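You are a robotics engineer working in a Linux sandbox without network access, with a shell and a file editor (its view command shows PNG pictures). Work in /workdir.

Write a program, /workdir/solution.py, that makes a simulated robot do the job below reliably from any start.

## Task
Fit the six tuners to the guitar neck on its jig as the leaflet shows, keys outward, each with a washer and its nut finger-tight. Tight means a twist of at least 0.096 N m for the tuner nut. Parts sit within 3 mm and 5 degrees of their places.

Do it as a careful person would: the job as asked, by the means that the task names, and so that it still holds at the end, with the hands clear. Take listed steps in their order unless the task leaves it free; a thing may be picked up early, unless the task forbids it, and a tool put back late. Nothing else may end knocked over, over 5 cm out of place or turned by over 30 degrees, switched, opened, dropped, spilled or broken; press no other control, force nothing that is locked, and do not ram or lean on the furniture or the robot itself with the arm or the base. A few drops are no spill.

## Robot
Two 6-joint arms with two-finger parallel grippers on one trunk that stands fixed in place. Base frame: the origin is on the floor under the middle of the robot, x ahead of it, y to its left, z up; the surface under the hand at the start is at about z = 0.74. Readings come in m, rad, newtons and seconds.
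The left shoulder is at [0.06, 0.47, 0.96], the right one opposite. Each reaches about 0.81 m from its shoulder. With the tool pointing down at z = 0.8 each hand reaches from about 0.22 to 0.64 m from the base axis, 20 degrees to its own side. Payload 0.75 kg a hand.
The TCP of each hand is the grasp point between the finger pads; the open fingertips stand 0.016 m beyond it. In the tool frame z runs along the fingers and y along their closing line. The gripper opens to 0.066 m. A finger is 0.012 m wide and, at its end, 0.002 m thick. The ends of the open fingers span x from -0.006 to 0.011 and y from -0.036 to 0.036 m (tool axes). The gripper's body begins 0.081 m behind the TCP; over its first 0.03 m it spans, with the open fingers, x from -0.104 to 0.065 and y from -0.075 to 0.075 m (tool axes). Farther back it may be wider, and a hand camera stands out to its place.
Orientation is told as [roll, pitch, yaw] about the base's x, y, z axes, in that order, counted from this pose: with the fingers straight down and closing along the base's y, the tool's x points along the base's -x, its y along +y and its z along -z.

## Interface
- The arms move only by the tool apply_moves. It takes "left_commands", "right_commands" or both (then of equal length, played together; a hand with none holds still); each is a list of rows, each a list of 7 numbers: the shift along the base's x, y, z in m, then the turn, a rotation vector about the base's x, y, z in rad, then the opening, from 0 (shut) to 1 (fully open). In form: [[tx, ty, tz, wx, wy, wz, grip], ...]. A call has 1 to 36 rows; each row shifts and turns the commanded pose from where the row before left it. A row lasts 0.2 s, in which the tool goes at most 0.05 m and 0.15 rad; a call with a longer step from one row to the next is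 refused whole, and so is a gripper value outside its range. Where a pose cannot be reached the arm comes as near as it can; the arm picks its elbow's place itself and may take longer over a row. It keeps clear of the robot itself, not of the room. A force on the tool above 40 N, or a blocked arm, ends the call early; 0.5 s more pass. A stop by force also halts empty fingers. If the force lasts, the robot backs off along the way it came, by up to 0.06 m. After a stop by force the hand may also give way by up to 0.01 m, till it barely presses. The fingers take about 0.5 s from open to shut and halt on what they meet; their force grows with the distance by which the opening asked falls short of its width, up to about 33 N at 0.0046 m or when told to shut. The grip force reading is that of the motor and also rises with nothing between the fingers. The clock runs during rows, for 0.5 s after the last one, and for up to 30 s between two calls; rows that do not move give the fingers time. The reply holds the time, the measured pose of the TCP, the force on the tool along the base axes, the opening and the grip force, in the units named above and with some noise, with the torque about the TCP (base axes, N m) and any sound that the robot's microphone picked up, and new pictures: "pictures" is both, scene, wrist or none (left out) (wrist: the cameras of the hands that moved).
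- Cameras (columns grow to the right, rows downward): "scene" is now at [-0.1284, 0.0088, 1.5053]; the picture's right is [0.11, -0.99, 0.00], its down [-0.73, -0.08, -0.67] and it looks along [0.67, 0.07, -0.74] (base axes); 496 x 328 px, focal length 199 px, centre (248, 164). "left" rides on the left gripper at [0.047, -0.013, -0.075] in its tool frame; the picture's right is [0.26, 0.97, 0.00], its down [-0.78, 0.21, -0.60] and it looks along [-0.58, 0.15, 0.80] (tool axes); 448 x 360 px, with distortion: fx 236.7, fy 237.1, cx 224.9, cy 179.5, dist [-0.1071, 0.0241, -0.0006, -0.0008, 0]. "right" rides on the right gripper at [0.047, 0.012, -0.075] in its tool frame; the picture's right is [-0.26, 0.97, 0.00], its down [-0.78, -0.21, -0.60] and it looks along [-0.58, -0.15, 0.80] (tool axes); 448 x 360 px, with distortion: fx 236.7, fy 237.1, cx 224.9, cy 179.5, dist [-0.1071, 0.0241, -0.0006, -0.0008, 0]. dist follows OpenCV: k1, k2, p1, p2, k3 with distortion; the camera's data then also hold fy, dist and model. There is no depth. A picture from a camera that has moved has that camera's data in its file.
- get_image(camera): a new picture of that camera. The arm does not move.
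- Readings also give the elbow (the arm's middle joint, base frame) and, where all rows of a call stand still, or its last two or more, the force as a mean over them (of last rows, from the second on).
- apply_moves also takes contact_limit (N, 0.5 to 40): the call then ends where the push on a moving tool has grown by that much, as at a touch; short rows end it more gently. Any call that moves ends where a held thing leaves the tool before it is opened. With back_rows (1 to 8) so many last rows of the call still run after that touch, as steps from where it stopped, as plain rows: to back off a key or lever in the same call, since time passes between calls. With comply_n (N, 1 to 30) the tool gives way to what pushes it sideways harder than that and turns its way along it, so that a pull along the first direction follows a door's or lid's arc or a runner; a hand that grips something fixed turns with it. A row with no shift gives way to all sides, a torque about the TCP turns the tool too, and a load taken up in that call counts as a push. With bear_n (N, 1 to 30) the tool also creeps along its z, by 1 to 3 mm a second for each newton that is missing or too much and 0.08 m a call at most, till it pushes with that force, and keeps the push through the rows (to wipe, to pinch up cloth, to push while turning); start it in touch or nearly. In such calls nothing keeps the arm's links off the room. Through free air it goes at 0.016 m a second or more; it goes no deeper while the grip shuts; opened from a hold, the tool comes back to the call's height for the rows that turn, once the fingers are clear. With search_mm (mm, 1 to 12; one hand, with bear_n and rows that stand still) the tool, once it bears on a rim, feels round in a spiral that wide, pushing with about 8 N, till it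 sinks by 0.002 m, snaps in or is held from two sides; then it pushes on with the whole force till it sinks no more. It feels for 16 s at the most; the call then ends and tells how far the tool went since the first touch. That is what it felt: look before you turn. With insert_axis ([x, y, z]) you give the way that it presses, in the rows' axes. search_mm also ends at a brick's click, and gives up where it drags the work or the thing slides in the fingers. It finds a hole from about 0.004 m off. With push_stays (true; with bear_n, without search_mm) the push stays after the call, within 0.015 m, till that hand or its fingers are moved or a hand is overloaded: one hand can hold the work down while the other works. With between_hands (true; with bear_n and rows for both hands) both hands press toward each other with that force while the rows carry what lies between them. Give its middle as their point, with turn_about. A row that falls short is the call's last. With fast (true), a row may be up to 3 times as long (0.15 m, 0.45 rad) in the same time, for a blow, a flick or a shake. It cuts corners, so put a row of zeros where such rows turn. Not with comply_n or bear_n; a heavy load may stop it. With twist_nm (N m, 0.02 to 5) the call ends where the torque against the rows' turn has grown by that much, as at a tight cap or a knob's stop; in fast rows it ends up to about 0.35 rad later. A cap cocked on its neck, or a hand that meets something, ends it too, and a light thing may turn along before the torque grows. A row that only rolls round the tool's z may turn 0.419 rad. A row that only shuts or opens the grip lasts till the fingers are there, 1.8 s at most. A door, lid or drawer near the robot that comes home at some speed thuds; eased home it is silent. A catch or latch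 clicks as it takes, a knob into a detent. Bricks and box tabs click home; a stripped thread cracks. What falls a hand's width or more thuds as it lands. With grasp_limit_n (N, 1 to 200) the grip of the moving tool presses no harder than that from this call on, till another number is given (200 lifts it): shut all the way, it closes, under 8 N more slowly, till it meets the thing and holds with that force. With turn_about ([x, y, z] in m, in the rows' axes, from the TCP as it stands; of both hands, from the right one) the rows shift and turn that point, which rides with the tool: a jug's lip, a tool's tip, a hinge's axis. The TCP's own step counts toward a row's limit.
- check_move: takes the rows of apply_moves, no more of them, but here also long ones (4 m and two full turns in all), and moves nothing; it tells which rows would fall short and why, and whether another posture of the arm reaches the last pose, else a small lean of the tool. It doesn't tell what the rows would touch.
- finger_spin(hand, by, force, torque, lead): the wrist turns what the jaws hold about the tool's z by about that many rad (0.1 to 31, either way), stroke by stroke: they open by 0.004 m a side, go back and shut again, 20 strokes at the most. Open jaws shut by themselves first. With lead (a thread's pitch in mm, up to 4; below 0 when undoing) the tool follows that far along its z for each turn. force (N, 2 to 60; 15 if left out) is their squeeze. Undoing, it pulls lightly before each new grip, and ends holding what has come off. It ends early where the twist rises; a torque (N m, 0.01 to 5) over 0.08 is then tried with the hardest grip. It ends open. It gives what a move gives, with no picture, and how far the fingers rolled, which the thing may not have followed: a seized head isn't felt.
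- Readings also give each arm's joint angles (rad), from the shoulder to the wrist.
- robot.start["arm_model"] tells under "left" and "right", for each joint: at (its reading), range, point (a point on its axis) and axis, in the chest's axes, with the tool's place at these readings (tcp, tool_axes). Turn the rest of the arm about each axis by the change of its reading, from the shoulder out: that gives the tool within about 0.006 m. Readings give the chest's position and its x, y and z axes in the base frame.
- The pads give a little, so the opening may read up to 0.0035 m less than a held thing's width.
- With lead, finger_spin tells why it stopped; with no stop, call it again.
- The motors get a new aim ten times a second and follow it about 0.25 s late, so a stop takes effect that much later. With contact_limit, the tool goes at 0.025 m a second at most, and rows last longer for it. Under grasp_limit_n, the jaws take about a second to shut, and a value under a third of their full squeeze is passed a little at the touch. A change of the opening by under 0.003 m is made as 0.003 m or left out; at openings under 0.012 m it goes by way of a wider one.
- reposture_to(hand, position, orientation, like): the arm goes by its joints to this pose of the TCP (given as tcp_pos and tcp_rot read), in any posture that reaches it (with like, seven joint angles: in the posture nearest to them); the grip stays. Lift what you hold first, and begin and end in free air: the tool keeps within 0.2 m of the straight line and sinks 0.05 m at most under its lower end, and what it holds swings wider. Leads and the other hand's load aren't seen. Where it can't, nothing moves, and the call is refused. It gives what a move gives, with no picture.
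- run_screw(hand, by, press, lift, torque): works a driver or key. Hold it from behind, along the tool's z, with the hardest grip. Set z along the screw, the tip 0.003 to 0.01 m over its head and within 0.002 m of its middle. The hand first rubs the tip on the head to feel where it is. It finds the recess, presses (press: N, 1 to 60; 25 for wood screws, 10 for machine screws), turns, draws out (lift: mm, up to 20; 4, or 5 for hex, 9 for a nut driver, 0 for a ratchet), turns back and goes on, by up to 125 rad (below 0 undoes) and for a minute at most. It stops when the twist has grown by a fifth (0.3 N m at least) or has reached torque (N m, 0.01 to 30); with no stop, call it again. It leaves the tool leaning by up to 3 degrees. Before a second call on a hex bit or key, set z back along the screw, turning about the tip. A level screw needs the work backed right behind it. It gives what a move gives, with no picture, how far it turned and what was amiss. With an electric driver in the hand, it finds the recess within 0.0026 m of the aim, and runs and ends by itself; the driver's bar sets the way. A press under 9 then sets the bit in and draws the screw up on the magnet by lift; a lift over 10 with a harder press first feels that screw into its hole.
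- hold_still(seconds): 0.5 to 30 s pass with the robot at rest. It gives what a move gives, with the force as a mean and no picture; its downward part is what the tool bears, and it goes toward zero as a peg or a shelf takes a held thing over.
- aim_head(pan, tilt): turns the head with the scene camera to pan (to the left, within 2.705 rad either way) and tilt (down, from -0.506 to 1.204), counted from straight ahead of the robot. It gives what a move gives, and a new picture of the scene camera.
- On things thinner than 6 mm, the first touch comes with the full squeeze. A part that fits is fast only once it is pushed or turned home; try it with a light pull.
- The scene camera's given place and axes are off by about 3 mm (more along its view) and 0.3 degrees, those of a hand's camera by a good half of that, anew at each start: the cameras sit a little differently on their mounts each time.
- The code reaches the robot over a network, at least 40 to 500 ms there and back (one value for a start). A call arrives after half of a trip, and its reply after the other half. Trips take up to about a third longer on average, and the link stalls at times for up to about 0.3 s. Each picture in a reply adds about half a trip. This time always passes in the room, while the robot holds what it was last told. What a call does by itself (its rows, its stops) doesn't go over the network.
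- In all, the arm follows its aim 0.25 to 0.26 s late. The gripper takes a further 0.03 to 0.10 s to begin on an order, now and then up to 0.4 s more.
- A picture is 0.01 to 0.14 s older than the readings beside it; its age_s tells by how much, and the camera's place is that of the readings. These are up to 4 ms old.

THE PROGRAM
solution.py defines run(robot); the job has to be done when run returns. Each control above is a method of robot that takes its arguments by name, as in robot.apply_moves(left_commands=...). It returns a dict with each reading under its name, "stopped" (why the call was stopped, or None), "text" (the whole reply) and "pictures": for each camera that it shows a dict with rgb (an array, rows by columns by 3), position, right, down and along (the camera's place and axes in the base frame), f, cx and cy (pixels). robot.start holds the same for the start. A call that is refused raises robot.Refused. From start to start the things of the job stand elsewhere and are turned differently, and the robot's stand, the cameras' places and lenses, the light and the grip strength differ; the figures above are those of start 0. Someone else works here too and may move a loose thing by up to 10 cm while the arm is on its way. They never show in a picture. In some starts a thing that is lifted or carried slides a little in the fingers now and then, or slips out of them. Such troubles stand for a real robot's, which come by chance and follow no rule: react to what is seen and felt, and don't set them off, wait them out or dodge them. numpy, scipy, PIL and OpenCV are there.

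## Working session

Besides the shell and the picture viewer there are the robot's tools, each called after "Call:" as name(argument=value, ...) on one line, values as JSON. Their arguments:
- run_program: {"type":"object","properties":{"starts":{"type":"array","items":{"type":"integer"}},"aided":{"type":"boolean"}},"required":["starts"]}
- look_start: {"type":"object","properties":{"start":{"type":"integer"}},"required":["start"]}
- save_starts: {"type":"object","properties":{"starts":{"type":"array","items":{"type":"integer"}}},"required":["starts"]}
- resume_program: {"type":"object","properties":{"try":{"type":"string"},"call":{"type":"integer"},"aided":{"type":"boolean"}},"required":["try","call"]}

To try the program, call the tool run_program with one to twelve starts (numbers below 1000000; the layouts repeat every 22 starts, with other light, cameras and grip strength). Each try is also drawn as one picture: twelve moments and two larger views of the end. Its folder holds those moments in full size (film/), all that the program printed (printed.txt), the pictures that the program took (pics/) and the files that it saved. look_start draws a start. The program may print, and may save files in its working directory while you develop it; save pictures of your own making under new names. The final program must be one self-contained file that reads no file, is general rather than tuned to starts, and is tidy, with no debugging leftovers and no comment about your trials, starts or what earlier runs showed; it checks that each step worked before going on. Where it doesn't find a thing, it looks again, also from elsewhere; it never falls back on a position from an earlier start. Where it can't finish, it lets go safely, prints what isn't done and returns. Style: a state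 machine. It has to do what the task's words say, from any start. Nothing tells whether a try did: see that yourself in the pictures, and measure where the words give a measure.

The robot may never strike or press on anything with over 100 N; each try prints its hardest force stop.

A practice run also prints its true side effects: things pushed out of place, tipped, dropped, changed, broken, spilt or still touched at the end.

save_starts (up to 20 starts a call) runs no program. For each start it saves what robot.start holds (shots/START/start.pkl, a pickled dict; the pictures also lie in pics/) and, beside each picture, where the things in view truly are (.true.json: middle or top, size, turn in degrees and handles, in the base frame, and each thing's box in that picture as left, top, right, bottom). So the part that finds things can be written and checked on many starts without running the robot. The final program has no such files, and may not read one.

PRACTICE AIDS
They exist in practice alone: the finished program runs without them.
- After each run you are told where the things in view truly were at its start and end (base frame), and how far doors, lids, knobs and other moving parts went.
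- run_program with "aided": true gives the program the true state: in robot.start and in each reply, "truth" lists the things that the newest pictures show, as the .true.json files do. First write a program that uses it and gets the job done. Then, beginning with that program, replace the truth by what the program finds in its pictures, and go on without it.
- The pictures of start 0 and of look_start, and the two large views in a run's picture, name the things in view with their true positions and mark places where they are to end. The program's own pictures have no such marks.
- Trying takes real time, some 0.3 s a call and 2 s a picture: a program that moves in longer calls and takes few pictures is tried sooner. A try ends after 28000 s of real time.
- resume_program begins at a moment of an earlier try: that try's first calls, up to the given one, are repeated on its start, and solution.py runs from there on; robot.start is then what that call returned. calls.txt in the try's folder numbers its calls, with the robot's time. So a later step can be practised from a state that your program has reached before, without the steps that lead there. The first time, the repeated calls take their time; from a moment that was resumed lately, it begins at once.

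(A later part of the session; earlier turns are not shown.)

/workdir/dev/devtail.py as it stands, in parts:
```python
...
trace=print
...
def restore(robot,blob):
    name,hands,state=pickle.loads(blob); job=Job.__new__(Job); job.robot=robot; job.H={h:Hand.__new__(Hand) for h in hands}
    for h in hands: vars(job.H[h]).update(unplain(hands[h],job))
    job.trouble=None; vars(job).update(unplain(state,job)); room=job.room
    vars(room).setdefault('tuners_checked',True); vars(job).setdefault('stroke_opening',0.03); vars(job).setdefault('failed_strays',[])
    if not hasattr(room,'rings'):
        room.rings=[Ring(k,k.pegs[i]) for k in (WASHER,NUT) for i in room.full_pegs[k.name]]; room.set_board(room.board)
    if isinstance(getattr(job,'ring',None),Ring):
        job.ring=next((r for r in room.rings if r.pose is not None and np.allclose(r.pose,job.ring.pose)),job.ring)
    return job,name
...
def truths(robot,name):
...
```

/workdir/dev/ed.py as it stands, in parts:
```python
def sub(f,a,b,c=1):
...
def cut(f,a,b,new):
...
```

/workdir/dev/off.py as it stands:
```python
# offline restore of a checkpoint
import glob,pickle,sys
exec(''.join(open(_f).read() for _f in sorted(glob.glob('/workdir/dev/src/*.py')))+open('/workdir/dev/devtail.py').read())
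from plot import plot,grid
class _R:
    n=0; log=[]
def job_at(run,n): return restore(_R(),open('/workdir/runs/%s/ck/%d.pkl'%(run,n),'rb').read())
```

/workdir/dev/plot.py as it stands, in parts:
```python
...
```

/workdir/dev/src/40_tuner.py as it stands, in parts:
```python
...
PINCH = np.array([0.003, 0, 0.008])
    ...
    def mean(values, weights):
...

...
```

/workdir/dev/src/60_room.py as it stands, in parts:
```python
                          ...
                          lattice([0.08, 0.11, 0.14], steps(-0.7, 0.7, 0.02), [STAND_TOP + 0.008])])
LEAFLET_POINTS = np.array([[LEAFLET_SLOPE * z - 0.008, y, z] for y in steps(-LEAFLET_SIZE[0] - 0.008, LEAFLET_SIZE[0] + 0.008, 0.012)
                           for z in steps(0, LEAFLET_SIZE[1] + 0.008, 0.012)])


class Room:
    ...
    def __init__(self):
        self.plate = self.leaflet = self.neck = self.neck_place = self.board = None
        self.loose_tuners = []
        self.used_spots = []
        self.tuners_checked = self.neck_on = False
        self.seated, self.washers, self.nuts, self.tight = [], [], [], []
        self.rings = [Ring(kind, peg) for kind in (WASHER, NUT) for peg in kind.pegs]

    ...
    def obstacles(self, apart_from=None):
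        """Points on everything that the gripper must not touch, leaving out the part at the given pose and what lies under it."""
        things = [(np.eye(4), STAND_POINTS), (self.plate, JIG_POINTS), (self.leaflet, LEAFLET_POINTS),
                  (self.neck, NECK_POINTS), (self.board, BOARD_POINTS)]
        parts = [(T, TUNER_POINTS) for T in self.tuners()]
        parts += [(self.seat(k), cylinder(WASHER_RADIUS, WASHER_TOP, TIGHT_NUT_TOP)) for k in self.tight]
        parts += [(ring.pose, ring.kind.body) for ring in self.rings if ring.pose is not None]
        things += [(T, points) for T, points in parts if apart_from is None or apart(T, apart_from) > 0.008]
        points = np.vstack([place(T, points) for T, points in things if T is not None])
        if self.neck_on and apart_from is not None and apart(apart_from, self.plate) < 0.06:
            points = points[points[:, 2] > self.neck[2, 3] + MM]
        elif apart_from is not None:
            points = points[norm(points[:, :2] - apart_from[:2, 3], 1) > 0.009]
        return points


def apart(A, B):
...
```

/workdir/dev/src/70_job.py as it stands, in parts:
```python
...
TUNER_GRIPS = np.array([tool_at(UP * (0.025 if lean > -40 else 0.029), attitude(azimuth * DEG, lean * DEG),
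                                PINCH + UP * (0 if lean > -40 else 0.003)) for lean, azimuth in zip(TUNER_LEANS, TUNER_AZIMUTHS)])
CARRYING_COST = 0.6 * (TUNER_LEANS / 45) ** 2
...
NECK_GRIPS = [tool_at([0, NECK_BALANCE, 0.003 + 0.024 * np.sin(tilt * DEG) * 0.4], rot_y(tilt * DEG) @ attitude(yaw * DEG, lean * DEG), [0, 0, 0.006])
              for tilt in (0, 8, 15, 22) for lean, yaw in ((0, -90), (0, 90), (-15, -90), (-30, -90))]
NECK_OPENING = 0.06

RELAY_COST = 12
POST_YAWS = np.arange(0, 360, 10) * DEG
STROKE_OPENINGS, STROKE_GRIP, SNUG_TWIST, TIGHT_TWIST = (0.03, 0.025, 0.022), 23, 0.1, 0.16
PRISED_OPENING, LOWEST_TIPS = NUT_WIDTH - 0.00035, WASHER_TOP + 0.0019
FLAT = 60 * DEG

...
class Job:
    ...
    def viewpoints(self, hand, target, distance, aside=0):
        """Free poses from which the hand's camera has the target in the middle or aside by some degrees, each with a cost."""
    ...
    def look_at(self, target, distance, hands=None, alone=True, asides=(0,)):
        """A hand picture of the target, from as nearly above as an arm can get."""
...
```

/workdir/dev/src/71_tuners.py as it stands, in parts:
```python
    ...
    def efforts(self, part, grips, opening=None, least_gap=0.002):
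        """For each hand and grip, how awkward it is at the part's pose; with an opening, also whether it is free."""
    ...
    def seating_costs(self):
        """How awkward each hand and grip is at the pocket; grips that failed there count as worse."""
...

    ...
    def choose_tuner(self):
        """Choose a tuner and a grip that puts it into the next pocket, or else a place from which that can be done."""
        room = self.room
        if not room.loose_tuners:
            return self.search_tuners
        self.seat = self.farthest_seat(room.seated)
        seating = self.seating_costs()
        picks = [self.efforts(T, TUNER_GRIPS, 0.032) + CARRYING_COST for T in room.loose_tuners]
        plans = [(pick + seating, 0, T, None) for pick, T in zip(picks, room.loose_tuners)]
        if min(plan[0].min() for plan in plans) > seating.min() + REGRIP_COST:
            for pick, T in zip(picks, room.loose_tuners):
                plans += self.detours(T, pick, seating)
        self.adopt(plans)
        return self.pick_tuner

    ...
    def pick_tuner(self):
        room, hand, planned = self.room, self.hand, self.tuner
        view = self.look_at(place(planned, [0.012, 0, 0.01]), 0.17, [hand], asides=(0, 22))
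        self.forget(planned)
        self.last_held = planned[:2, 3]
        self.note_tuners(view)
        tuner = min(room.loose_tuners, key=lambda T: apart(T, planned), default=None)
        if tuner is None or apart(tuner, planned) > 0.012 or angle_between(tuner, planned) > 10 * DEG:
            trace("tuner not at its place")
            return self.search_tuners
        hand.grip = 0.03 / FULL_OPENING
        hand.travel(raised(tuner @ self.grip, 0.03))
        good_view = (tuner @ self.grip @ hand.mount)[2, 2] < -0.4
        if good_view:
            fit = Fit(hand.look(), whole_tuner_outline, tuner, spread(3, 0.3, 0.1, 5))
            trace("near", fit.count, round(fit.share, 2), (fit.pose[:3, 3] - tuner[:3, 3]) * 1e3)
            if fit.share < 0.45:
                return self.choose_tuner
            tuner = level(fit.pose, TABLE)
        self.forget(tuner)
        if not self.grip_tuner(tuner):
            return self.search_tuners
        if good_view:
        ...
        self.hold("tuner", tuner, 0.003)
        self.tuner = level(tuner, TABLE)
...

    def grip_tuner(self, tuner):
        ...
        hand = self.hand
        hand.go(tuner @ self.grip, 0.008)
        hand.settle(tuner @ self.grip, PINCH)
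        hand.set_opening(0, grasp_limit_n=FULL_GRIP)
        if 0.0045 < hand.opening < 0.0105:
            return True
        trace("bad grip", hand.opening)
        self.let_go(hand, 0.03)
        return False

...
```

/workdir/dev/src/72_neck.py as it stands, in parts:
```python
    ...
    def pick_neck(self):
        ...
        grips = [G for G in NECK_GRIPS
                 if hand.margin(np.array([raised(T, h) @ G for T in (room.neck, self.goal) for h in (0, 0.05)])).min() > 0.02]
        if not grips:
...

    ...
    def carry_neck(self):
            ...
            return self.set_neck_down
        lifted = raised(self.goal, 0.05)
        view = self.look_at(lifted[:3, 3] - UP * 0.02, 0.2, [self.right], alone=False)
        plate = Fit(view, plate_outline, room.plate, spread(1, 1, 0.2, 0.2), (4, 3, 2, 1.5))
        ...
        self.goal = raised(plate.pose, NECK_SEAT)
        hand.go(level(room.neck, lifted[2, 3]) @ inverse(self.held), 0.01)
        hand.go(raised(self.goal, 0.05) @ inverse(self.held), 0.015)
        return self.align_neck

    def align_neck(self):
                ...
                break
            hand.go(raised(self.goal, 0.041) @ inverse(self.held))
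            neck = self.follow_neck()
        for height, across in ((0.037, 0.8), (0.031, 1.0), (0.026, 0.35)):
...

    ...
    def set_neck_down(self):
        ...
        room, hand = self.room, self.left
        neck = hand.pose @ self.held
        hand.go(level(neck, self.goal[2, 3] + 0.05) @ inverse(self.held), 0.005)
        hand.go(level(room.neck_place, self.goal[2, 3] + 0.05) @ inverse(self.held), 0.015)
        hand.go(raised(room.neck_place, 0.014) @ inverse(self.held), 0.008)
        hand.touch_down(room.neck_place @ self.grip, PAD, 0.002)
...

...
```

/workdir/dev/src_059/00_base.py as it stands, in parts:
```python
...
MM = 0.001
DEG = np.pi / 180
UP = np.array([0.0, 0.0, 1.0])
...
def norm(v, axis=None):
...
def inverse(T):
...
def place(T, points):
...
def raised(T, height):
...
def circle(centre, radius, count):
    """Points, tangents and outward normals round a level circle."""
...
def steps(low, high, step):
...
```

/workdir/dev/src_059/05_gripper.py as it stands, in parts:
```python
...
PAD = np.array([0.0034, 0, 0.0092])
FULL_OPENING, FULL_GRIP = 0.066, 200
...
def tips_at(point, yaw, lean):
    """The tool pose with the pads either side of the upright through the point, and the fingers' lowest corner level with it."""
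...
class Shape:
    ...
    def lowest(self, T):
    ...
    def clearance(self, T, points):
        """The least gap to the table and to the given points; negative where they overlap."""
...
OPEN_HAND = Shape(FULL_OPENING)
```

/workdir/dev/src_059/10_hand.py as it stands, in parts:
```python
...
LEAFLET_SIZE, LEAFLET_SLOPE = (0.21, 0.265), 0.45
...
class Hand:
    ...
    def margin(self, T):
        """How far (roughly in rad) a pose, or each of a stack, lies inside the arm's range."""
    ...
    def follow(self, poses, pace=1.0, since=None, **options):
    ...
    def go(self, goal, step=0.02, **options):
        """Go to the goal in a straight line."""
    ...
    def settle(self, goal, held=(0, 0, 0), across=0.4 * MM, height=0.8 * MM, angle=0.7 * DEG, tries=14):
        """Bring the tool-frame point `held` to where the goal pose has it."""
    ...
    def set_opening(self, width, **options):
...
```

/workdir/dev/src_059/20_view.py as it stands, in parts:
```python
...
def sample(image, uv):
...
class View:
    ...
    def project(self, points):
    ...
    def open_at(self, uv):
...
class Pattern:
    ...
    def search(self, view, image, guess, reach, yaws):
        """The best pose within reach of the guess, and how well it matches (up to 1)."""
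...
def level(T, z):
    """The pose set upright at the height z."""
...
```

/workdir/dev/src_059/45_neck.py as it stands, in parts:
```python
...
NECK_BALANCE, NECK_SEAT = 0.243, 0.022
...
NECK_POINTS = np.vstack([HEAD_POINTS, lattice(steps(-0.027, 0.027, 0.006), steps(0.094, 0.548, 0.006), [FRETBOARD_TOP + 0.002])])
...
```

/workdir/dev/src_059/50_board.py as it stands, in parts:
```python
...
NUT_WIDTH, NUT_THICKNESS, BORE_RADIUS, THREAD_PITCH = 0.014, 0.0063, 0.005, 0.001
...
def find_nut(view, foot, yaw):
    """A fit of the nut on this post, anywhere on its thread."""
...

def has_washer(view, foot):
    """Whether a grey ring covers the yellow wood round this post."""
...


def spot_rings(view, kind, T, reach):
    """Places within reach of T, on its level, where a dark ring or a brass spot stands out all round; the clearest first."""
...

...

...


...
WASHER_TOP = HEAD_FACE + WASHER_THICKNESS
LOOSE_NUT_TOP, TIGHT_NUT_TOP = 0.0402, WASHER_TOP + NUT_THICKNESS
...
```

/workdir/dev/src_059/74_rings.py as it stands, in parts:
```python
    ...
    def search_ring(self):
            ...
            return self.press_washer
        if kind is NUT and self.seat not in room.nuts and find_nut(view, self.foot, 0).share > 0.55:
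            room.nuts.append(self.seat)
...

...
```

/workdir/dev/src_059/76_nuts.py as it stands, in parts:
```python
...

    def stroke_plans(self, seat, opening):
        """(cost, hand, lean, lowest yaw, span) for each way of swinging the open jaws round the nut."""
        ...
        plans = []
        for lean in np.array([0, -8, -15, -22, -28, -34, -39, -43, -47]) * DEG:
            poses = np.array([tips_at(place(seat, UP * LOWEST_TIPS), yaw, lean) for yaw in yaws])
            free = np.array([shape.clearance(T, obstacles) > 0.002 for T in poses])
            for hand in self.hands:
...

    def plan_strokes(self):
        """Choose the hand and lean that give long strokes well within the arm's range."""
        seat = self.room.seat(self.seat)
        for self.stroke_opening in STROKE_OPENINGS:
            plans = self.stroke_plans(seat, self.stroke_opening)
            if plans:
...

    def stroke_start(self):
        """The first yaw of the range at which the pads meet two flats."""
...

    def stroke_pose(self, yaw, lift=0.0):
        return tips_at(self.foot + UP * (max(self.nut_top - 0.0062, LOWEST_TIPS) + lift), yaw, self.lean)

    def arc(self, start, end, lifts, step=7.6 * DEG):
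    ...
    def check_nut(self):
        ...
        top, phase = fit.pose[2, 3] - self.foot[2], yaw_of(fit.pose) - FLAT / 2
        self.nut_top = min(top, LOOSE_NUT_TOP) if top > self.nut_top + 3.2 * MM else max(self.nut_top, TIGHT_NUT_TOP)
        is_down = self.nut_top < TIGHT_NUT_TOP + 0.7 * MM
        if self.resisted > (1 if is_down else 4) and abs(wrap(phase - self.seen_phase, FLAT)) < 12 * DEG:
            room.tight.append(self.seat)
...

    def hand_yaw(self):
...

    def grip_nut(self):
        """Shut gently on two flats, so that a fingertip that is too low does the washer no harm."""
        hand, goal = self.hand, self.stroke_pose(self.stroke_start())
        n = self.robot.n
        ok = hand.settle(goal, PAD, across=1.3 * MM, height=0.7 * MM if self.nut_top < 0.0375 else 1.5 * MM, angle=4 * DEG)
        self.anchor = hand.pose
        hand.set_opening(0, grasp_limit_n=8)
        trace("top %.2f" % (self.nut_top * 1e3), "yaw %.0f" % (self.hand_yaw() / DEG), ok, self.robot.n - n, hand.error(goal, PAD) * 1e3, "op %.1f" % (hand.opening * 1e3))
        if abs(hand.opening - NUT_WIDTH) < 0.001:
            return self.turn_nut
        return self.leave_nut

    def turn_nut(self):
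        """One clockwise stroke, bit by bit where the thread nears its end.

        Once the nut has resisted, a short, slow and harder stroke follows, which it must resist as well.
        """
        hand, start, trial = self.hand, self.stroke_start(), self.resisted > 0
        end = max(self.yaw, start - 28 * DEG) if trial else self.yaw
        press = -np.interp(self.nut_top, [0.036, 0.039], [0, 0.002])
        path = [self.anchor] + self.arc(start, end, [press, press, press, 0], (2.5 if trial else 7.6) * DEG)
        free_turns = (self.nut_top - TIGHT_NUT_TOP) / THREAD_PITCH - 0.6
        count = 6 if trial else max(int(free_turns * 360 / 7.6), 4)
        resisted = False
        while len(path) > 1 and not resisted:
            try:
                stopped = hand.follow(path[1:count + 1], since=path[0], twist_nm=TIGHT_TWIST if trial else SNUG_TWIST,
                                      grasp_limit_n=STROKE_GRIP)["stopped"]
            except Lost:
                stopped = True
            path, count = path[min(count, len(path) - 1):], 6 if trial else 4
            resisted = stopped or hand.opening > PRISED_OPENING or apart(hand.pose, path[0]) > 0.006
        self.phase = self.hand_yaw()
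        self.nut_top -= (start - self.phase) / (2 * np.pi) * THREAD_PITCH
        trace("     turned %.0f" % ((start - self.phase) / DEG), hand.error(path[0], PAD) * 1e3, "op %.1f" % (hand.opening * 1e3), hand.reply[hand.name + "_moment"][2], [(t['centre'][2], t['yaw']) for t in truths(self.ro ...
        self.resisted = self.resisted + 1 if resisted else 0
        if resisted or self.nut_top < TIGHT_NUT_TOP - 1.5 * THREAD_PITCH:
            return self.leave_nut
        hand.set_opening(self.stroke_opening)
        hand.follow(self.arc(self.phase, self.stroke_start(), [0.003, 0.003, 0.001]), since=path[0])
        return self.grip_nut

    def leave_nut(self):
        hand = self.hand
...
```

```bash
cd /workdir/dev; cat ed.py; cat > e1.py <<'E'
from ed import *
sub('70',"""STROKE_OPENINGS, STROKE_GRIP, SNUG_TWIST, TIGHT_TWIST = (0.03, 0.025, 0.022), 23, 0.1, 0.16
PRISED_OPENING, LOWEST_TIPS = NUT_WIDTH - 0.00035, WASHER_TOP + 0.0019
""","""STROKE_LEANS = np.array([0, -8, -15, -22, -28, -31, -34, -37, -40, -43, -47]) * DEG
STROKE_OPENINGS_AND_GAPS = [(0.03, 0.002), (0.025, 0.002), (0.023, 0.002), (0.023, 0.001), (0.023, -0.0005)]
STROKE_GRIP, SNUG_TWIST, TIGHT_TWIST = 23, 0.1, 0.14
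PRISED_OPENING, LOWEST_TIPS = NUT_WIDTH - 0.00035, WASHER_TOP + 0.0027
""")
sub('76','def stroke_plans(self, seat, opening):','def stroke_plans(self, seat, opening, gap):')
sub('76','for lean in np.array([0, -8, -15, -22, -28, -34, -39, -43, -47]) * DEG:','for lean in STROKE_LEANS:')
sub('76','obstacles) > 0.002 for T in poses','obstacles) > gap for T in poses')
sub('76',"""        for self.stroke_opening in STROKE_OPENINGS:
            plans = self.stroke_plans(seat, self.stroke_opening)""","""        for self.stroke_opening, gap in STROKE_OPENINGS_AND_GAPS:
            plans = self.stroke_plans(seat, self.stroke_opening, gap)""")
sub('76',"""    def stroke_pose(self, yaw, lift=0.0):
        return tips_at(self.foot + UP * (max(self.nut_top - 0.0062, LOWEST_TIPS) + lift), yaw, self.lean)
""","""    def stroke_level(self):
        return max(self.nut_top - 0.0046, LOWEST_TIPS)

    def stroke_pose(self, yaw, lift=0.0):
        return tips_at(self.foot + UP * (self.stroke_level() + lift), yaw, self.lean)
""")
sub('76',"        if fit.share < 0.45:\n            room.nuts.remove","        if not has_nut(view, self.foot, fit):\n            room.nuts.remove")
sub('76',"self.resisted > (1 if is_down else 4)","self.resisted > (2 if is_down else 6)")
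cut('76','    def grip_nut(self):','    def leave_nut(self):','''    def grip_nut(self):
        """Shut on two flats. Fingertips that are too low would squeeze the washer out, and moving
        the jaws shakes the arm, so the height is checked once they have been narrowed.
        """
        hand, goal = self.hand, self.stroke_pose(self.stroke_start())
        n = self.robot.n
        for k in range(10):
            hand.settle(goal, PAD, across=1.3 * MM, height=0.6 * MM if self.nut_top < 0.036 else 1.2 * MM, angle=4 * DEG)
            hand.set_opening((0.02, 0.0235)[k % 2])
            error = hand.error(goal, PAD)
            if LOWEST_TIPS - 0.0006 < self.stroke_level() - error[2] < max(self.nut_top, TIGHT_NUT_TOP) - 0.0026 and norm(error[:2]) < 0.003:
                break
        else:
            return self.leave_nut
        self.anchor = hand.pose
        hand.set_opening(0, grasp_limit_n=8)
        trace("top %.2f" % (self.nut_top * 1e3), "yaw %.0f" % (self.hand_yaw() / DEG), k, self.robot.n - n, hand.error(goal, PAD) * 1e3, "op %.1f" % (hand.opening * 1e3), "h %.2f %.2f" % ((self.stroke_level() - error[2] - WASHER_TOP) * 1e3, (self.stroke_level() - hand.error(goal, PAD)[2] - WASHER_TOP) * 1e3))
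        return self.turn_nut if abs(hand.opening - NUT_WIDTH) < 0.001 else self.leave_nut

    def turn_nut(self):
        """One clockwise stroke, bit by bit where the thread nears its end.

        Once the nut has resisted, short, slow and harder strokes follow. It must resist one of them
        with the full twist, or else prise the jaws apart in two.
        """
        hand, start, trial = self.hand, self.stroke_start(), self.resisted > 0
        end = max(self.yaw, start - 28 * DEG) if trial else self.yaw
        press = -np.interp(self.nut_top, [0.036, 0.039], [0, 0.002])
        path = [self.anchor] + self.arc(start, end, [press, press, press, 0], (2.5 if trial else 7.6) * DEG)
        free_turns = (self.nut_top - TIGHT_NUT_TOP) / THREAD_PITCH - 0.6
        count = 6 if trial else max(int(free_turns * 360 / 7.6), 4)
        twisted = prised = slipped = False
        while len(path) > 1 and not (twisted or prised or slipped):
            try:
                twisted = hand.follow(path[1:count + 1], since=path[0], twist_nm=TIGHT_TWIST if trial else SNUG_TWIST,
                                      grasp_limit_n=FULL_GRIP if trial else STROKE_GRIP)["stopped"]
            except Lost:
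                prised = True
            path, count = path[min(count, len(path) - 1):], 6 if trial else 4
            prised = prised or hand.opening > PRISED_OPENING or apart(hand.pose, path[0]) > 0.006
            slipped = hand.opening < NUT_WIDTH - 0.002
        self.phase = self.hand_yaw()
        self.nut_top -= (start - self.phase) / (2 * np.pi) * THREAD_PITCH
        trace("     turned %.0f" % ((start - self.phase) / DEG), hand.error(path[0], PAD) * 1e3, "op %.1f" % (hand.opening * 1e3), hand.reply[hand.name + "_moment"][2], [(t['centre'][2], t['yaw']) for t in truths(self.robot, 'tuner nut') if norm(t['centre'][:2] - self.foot[:2]) < 0.02], "RESISTED" if twisted or prised else "", "trial" if trial else "", "TW" if twisted else "", "SLIP" if slipped else "")
        self.resisted = self.resisted + (2 if trial and twisted else 1) if (twisted or prised) and not slipped else 0
        if self.resisted or slipped or self.nut_top < TIGHT_NUT_TOP - 1.5 * THREAD_PITCH:
            return self.leave_nut
        hand.set_opening(self.stroke_opening)
        hand.follow(self.arc(self.phase, self.stroke_start(), [0.002, 0.002, 0.0005]), since=path[0])
        return self.grip_nut

''')
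cut('50','def has_washer(view, foot):','def spot_rings(','''def washer_shown(view, foot):
    """How much of a ring round this post is grey rather than yellow with wood or brass."""
    inner, outer = (view.project(circle(foot + UP * WASHER_TOP, radius, 36)[0]) for radius in (0.0074, 0.012))
    inner, outer = (sample(view.red - view.blue, uv[view.open_at(uv)]) for uv in (inner, outer))
    trace("washer %.2f" % np.mean(inner < 0.4 * np.nanmedian(outer)))
    return np.mean(inner < 0.4 * np.nanmedian(outer))


def has_washer(view, foot):
    return washer_shown(view, foot) > 0.4


def has_nut(view, foot, fit):
    """A nut that is high on its thread has a clear outline; one that is low may be dim, but hides the washer."""
    return fit.share > 0.52 or washer_shown(view, foot) < 0.62


''')
sub('74',"find_nut(view, self.foot, 0).share > 0.55:","has_nut(view, self.foot, find_nut(view, self.foot, 0)):")
# leaflet
sub('60',"""LEAFLET_POINTS = np.array([[LEAFLET_SLOPE * z - 0.008, y, z] for y in steps(-LEAFLET_SIZE[0] - 0.008, LEAFLET_SIZE[0] + 0.008, 0.012)
                           for z in steps(0, LEAFLET_SIZE[1] + 0.008, 0.012)])
""","""

def leaflet_points(margin):
    half_width, height = np.add(LEAFLET_SIZE, margin)
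    return np.array([[LEAFLET_SLOPE * z - margin, y, z] for y in steps(-half_width, half_width, 0.012) for z in steps(0, height, 0.012)])


LEAFLET_SHAPES = [leaflet_points(margin) for margin in (0.008, 0.004, 0, -0.004)]
""")
sub('60',"        self.loose_tuners = []\n","        self.leaflet_shape = LEAFLET_SHAPES[0]\n        self.loose_tuners = []\n")
sub('60',"(self.leaflet, LEAFLET_POINTS)","(self.leaflet, self.leaflet_shape)")
sub('71',"""        seating = self.seating_costs()
        picks = [self.efforts(T, TUNER_GRIPS, 0.032) + CARRYING_COST for T in room.loose_tuners]
""","""        seating = self.seating_costs()
        for room.leaflet_shape in LEAFLET_SHAPES:
            picks = [self.efforts(T, TUNER_GRIPS, 0.032) + CARRYING_COST for T in room.loose_tuners]
            if np.isfinite(picks).any():
                break
        room.leaflet_shape = LEAFLET_SHAPES[0]
""")
sub('71',"""        hand.go(tuner @ self.grip, 0.008)
        hand.settle(tuner @ self.grip, PINCH)
        hand.set_opening(0, grasp_limit_n=FULL_GRIP)
        if 0.0045 < hand.opening < 0.0105:
            return True
""","""        hand.go(tuner @ self.grip, 0.008)
        trace("descent", hand.error(tuner @ self.grip, PINCH) * 1e3)
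        if norm(hand.error(tuner @ self.grip, PINCH)[:2]) < 0.012:
            hand.settle(tuner @ self.grip, PINCH)
            hand.set_opening(0, grasp_limit_n=FULL_GRIP)
            if 0.0045 < hand.opening < 0.0105:
                return True
""")
# neck
sub('70',"NECK_OPENING = 0.06\n","NECK_OPENING, NECK_LIFT = 0.06, 0.07\n")
sub('72',"for h in (0, 0.05)]","for h in (0, NECK_LIFT)]")
sub('72',"""        lifted = raised(self.goal, 0.05)
        view = self.look_at(lifted[:3, 3] - UP * 0.02, 0.2, [self.right], alone=False)""","""        view = self.look_at(self.goal[:3, 3] + UP * 0.04, 0.2, [self.right], alone=False)""")
sub('72',"""        hand.go(level(room.neck, lifted[2, 3]) @ inverse(self.held), 0.01)
        hand.go(raised(self.goal, 0.05) @ inverse(self.held), 0.015)
        return self.align_neck
""","""        self.move_neck_over(self.goal)
        return self.align_neck

    def move_neck_over(self, goal):
        \"\"\"The neck may pitch between the fingers, so it is carried well over the posts.\"\"\"
        hand, height = self.left, self.goal[2, 3] + NECK_LIFT
        hand.go(level(hand.pose @ self.held, height) @ inverse(self.held), 0.007)
        hand.go(level(goal, height) @ inverse(self.held), 0.015)
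""")
sub('72',"""            hand.go(raised(self.goal, 0.041) @ inverse(self.held))
""","""            if neck[2, 3] < self.goal[2, 3] + 0.035:
                hand.go(raised(hand.pose, 0.015), 0.005)
            hand.go(raised(self.goal, 0.043) @ inverse(self.held), 0.01)
""")
sub('72',"""        neck = hand.pose @ self.held
        hand.go(level(neck, self.goal[2, 3] + 0.05) @ inverse(self.held), 0.005)
        hand.go(level(room.neck_place, self.goal[2, 3] + 0.05) @ inverse(self.held), 0.015)
""","""        self.move_neck_over(room.neck_place)
""")
E
python3 e1.py; grep -n "def level" -A4 src/*.py; grep -n "^    def \|^def \|^class " src/20_view.py | head -40; cat b.sh main.py
```

```text
def sub(f,a,b,c=1):
    f='/workdir/dev/'+f if '/' in f or f=='devtail.py' else [x for x in __import__('glob').glob('/workdir/dev/src/%s*'%f)][0]
    s=open(f).read(); assert a in s,(f,a); open(f,'w').write(s.replace(a,b,c))
def cut(f,a,b,new):
    f=[x for x in __import__('glob').glob('/workdir/dev/src/%s*'%f)][0]
    s=open(f).read(); i=s.index(a); j=s.index(b,i+1) if b else len(s); open(f,'w').write(s[:i]+new+s[j:])
src/20_view.py:184:def level(T, z):
src/20_view.py-185-    """The pose set upright at the height z."""
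src/20_view.py-186-    return flat([*T[:2, 3], z], yaw_of(T))
src/20_view.py-187-
src/20_view.py-188-
3:def camera_pose(picture):
8:def sample(image, uv):
14:class View:
17:    def __init__(self, picture, hand=None):
33:    def eye(self):
36:    def project(self, points):
46:    def at_height(self, uv, z):
53:    def silhouette(self, points, margin=0):
59:    def hide(self, points, margin=0):
63:    def open_at(self, uv):
66:    def plan(self, image, T, half, step):
74:class Edges:
77:    def __init__(self, image, points, tangents, normals, step, weight=1.0, check=None):
81:    def measure(self, view, T, radius):
104:class Fit:
107:    def __init__(self, view, outline, guess, spread, radii=(6, 4, 2.5, 1.5), axes=np.eye(3)):
131:def best_fit(view, outline, guesses, freedom, axes=np.eye(3)):
135:def around(guess, reach, step=1.5 * MM):
141:def spread(across, height, tilt, yaw):
145:def facing(view, T, points, normals):
150:class Pattern:
153:    def __init__(self, step, *layers):
161:    def search(self, view, image, guess, reach, yaws):
176:def grown(corners, margin):
180:def disc(centre, radius):
184:def level(T, z):
#!/bin/bash
# ./b.sh [-r run call]... files...
cd /workdir/dev; R="import base64"
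while [ "$1" = "-r" ]; do R="$R
"$(python3 -c "
import base64;print('RESUMES.append((%d,base64.b64decode(%r)))'%($3,base64.b64encode(open('/workdir/runs/$2/ck/$3.pkl','rb').read()).decode()))"); shift 3; done
(cat src/*.py devtail.py; echo "$R"; cat "$@") > ../solution.py; python3 -m py_compile ../solution.py
@dev
def run(job,name):
    drive(job,name)
```

```bash
cd /workdir/dev; cat > e2.py <<'E'
from ed import *
sub('76',"""        self.nut_top = min(top, LOOSE_NUT_TOP) if""","""        if self.nut_top < TIGHT_NUT_TOP - MM and top < TIGHT_NUT_TOP - 0.3 * MM:
            print("Not done: a nut has gone down too far, so its washer is missing.")
        self.nut_top = min(top, LOOSE_NUT_TOP) if""")
sub('devtail.py',"vars(room).setdefault('tuners_checked',True);","vars(room).setdefault('tuners_checked',True); vars(room).setdefault('leaflet_shape',LEAFLET_SHAPES[0]);")
E
python3 e2.py; cat > t13.py <<'E'
exec(open('off.py').read())
import time,re
job,name=job_at('059_start85',367); job.choose_tuner()
class Stop(Exception): pass
def take(h): raise Stop
for run in ('059_start79','057_start35','059_start66','057_start38','057_start23','057_start24'):
    txt=open('/workdir/runs/%s/out.txt'%run).read()
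    n=int(re.search(r'== plan_strokes \[(\d+)',txt).group(1))
    job,name=job_at(run,n); job.take=take
    for job.seat in range(6):
        job.room.tight=[k for k in range(6) if k!=job.seat]; t=time.time()
        try: job.plan_strokes()
        except Stop: pass
        except Trouble as e: print('TROUBLE',job.seat)
    print(run,round(time.time()-t,1))
for run in sorted(glob.glob('/workdir/runs/05[79]_start*')):
    m=re.search(r'== pick_neck \[(\d+)',open(run+'/out.txt').read())
    if not m: continue
    job,name=job_at(run.split('/')[-1],int(m.group(1))); room=job.room; goal=raised(room.plate,NECK_SEAT)
    f=lambda H:[k for k,G in enumerate(NECK_GRIPS) if job.left.margin(np.array([raised(T,h)@G for T in (room.neck,goal) for h in (0,H)])).min()>0.02]
    v=job.viewpoints(job.right,goal[:3,3]+UP*0.04,0.2)
    T=min(v,key=lambda c:c[0])[2] if v else None
    print(run[-7:],len(f(0.05)),len(f(0.07)),f(0.05)[0]==f(0.07)[0],len(v),None if T is None else round(OPEN_HAND.clearance(T,place(raised(goal,0.07+0.008),NECK_POINTS))*1e3),None if T is None else round((OPEN_HAND.lowest(T)-goal[2,3])*1e3),end=' | ')
E
python3 t13.py | cut -c1-1500
```

```text
plan right [687.27 -73.  ] lean -51 az 210 cost 4.14 seat 5 spot [ 360.   -120.83]
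strokes left lean -31.0 from 285.0 span 70.0 cost 1.51 0.03
strokes left lean -22.0 from 285.0 span 70.0 cost 1.29 0.03
strokes left lean -37.0 from 285.0 span 70.0 cost 2.00 0.023
strokes left lean -22.0 from 280.0 span 70.0 cost 1.68 0.03
strokes right lean -40.0 from 5.0 span 70.0 cost 1.76 0.03
strokes right lean -28.0 from 10.0 span 70.0 cost 1.41 0.03
059_start79 0.3Traceback (most recent call last):
  File "/workdir/dev/t13.py", line 8, in <module>
    n=int(re.search(r'== plan_strokes \[(\d+)',txt).group(1))
          ^^^^^^^^^^^^^^^^^^^^^^^^^^^^^^^^^^^^^^^^^^^^^^^
AttributeError: 'NoneType' object has no attribute 'group'
```

```bash
cd /workdir/dev; sed -i "s/('059_start79','057_start35','059_start66','057_start38','057_start23','057_start24')/('059_start66','057_start38','057_start23')/" t13.py; python3 t13.py | cut -c1-1500; tail -5 ../runs/057_start35/out.txt | cut -c1-200;  tail -3 ../runs/057_start24/out.txt | cut -c1-200
```

```text
plan right [687.27 -73.  ] lean -51 az 210 cost 4.14 seat 5 spot [ 360.   -120.83]
strokes right lean -31.0 from 5.0 span 70.0 cost 1.57 0.025
strokes right lean -22.0 from 10.0 span 70.0 cost 1.31 0.03
strokes right lean -22.0 from 0.0 span 70.0 cost 1.46 0.03
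strokes right lean -22.0 from 335.0 span 129.99999999999997 cost 0.84 0.03
strokes right lean -22.0 from 0.0 span 70.0 cost 1.27 0.03
strokes right lean 0.0 from 239.99999999999997 span 309.99999999999994 cost 0.52 0.03
059_start66 0.3
strokes left lean -28.0 from 280.0 span 70.0 cost 1.43 0.03
strokes left lean -28.0 from 245.00000000000003 span 129.99999999999997 cost 1.05 0.03
strokes right lean -22.0 from 10.0 span 70.0 cost 1.37 0.03
strokes right lean -22.0 from 340.0 span 129.99999999999997 cost 0.85 0.03
strokes right lean -22.0 from 335.0 span 129.99999999999997 cost 1.00 0.03
strokes right lean 0.0 from 250.00000000000003 span 309.99999999999994 cost 0.44 0.03
057_start38 0.3
strokes left lean -28.0 from 280.0 span 70.0 cost 1.44 0.03
strokes left lean -28.0 from 245.00000000000003 span 129.99999999999997 cost 1.04 0.03
strokes right lean -22.0 from 10.0 span 70.0 cost 1.37 0.03
strokes right lean -22.0 from 340.0 span 129.99999999999997 cost 0.86 0.03
strokes right lean -22.0 from 335.0 span 129.99999999999997 cost 1.00 0.03
strokes right lean 0.0 from 245.00000000000003 span 309.99999999999994 cost 0.44 0.03
057_start23 0.3
start22 7 7 True 42 15 134 | start23 16 16 True 42 15 132 | start24 16 16 True 9 15 92 | start25 16 16 True 42 15 135 | start27 16 16 True 98 15 133 | start28 10 10 True 18 15 133 | start31 16 16 True 109 15 132 | start32 8 8 True 16 15 133 | start34 16 16 True 41 15 131 | start35 14 14 True 12 15 92 | start37 16 16 True 12 14 91 | start38 16 16 True 43 15 137 | start66 7 7 True 42 15 129 | start69 16 16 True 40 15 135 | start70 16 16 True 101 15 134 | start73 15 15 True 109 15 132 | start74 16 16 True 20 15 135 | start77 16 16 True 95 15 136 | start79 14 14 True 12 14 92 | start80 16 16 True 21 15 135 | start81 16 16 True 13 15 91 | start83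 16 16 True 56 15 137 | start84 16 16 True 103 15 137 | 
!! TROUBLE Trouble a washer is lost 1295
== recover [1295]
== give_up [1295]
Not finished: a washer is lost, and recover was tried too often. Still to be done: 0 tuners into their pockets, 1 washers, 6 nuts.
== finish [1295]
== give_up [1177]
Not finished: no more tuners were found, and recover was tried too often. Still to be done: 1 tuners into their pockets, the neck onto them, 6 washers, 6 nuts.
== finish [1177]
```

```bash
cd /workdir/dev; ./b.sh main.py && rm -rf ../src_060 && cp -r src ../src_060
```

```text
(no output)
```

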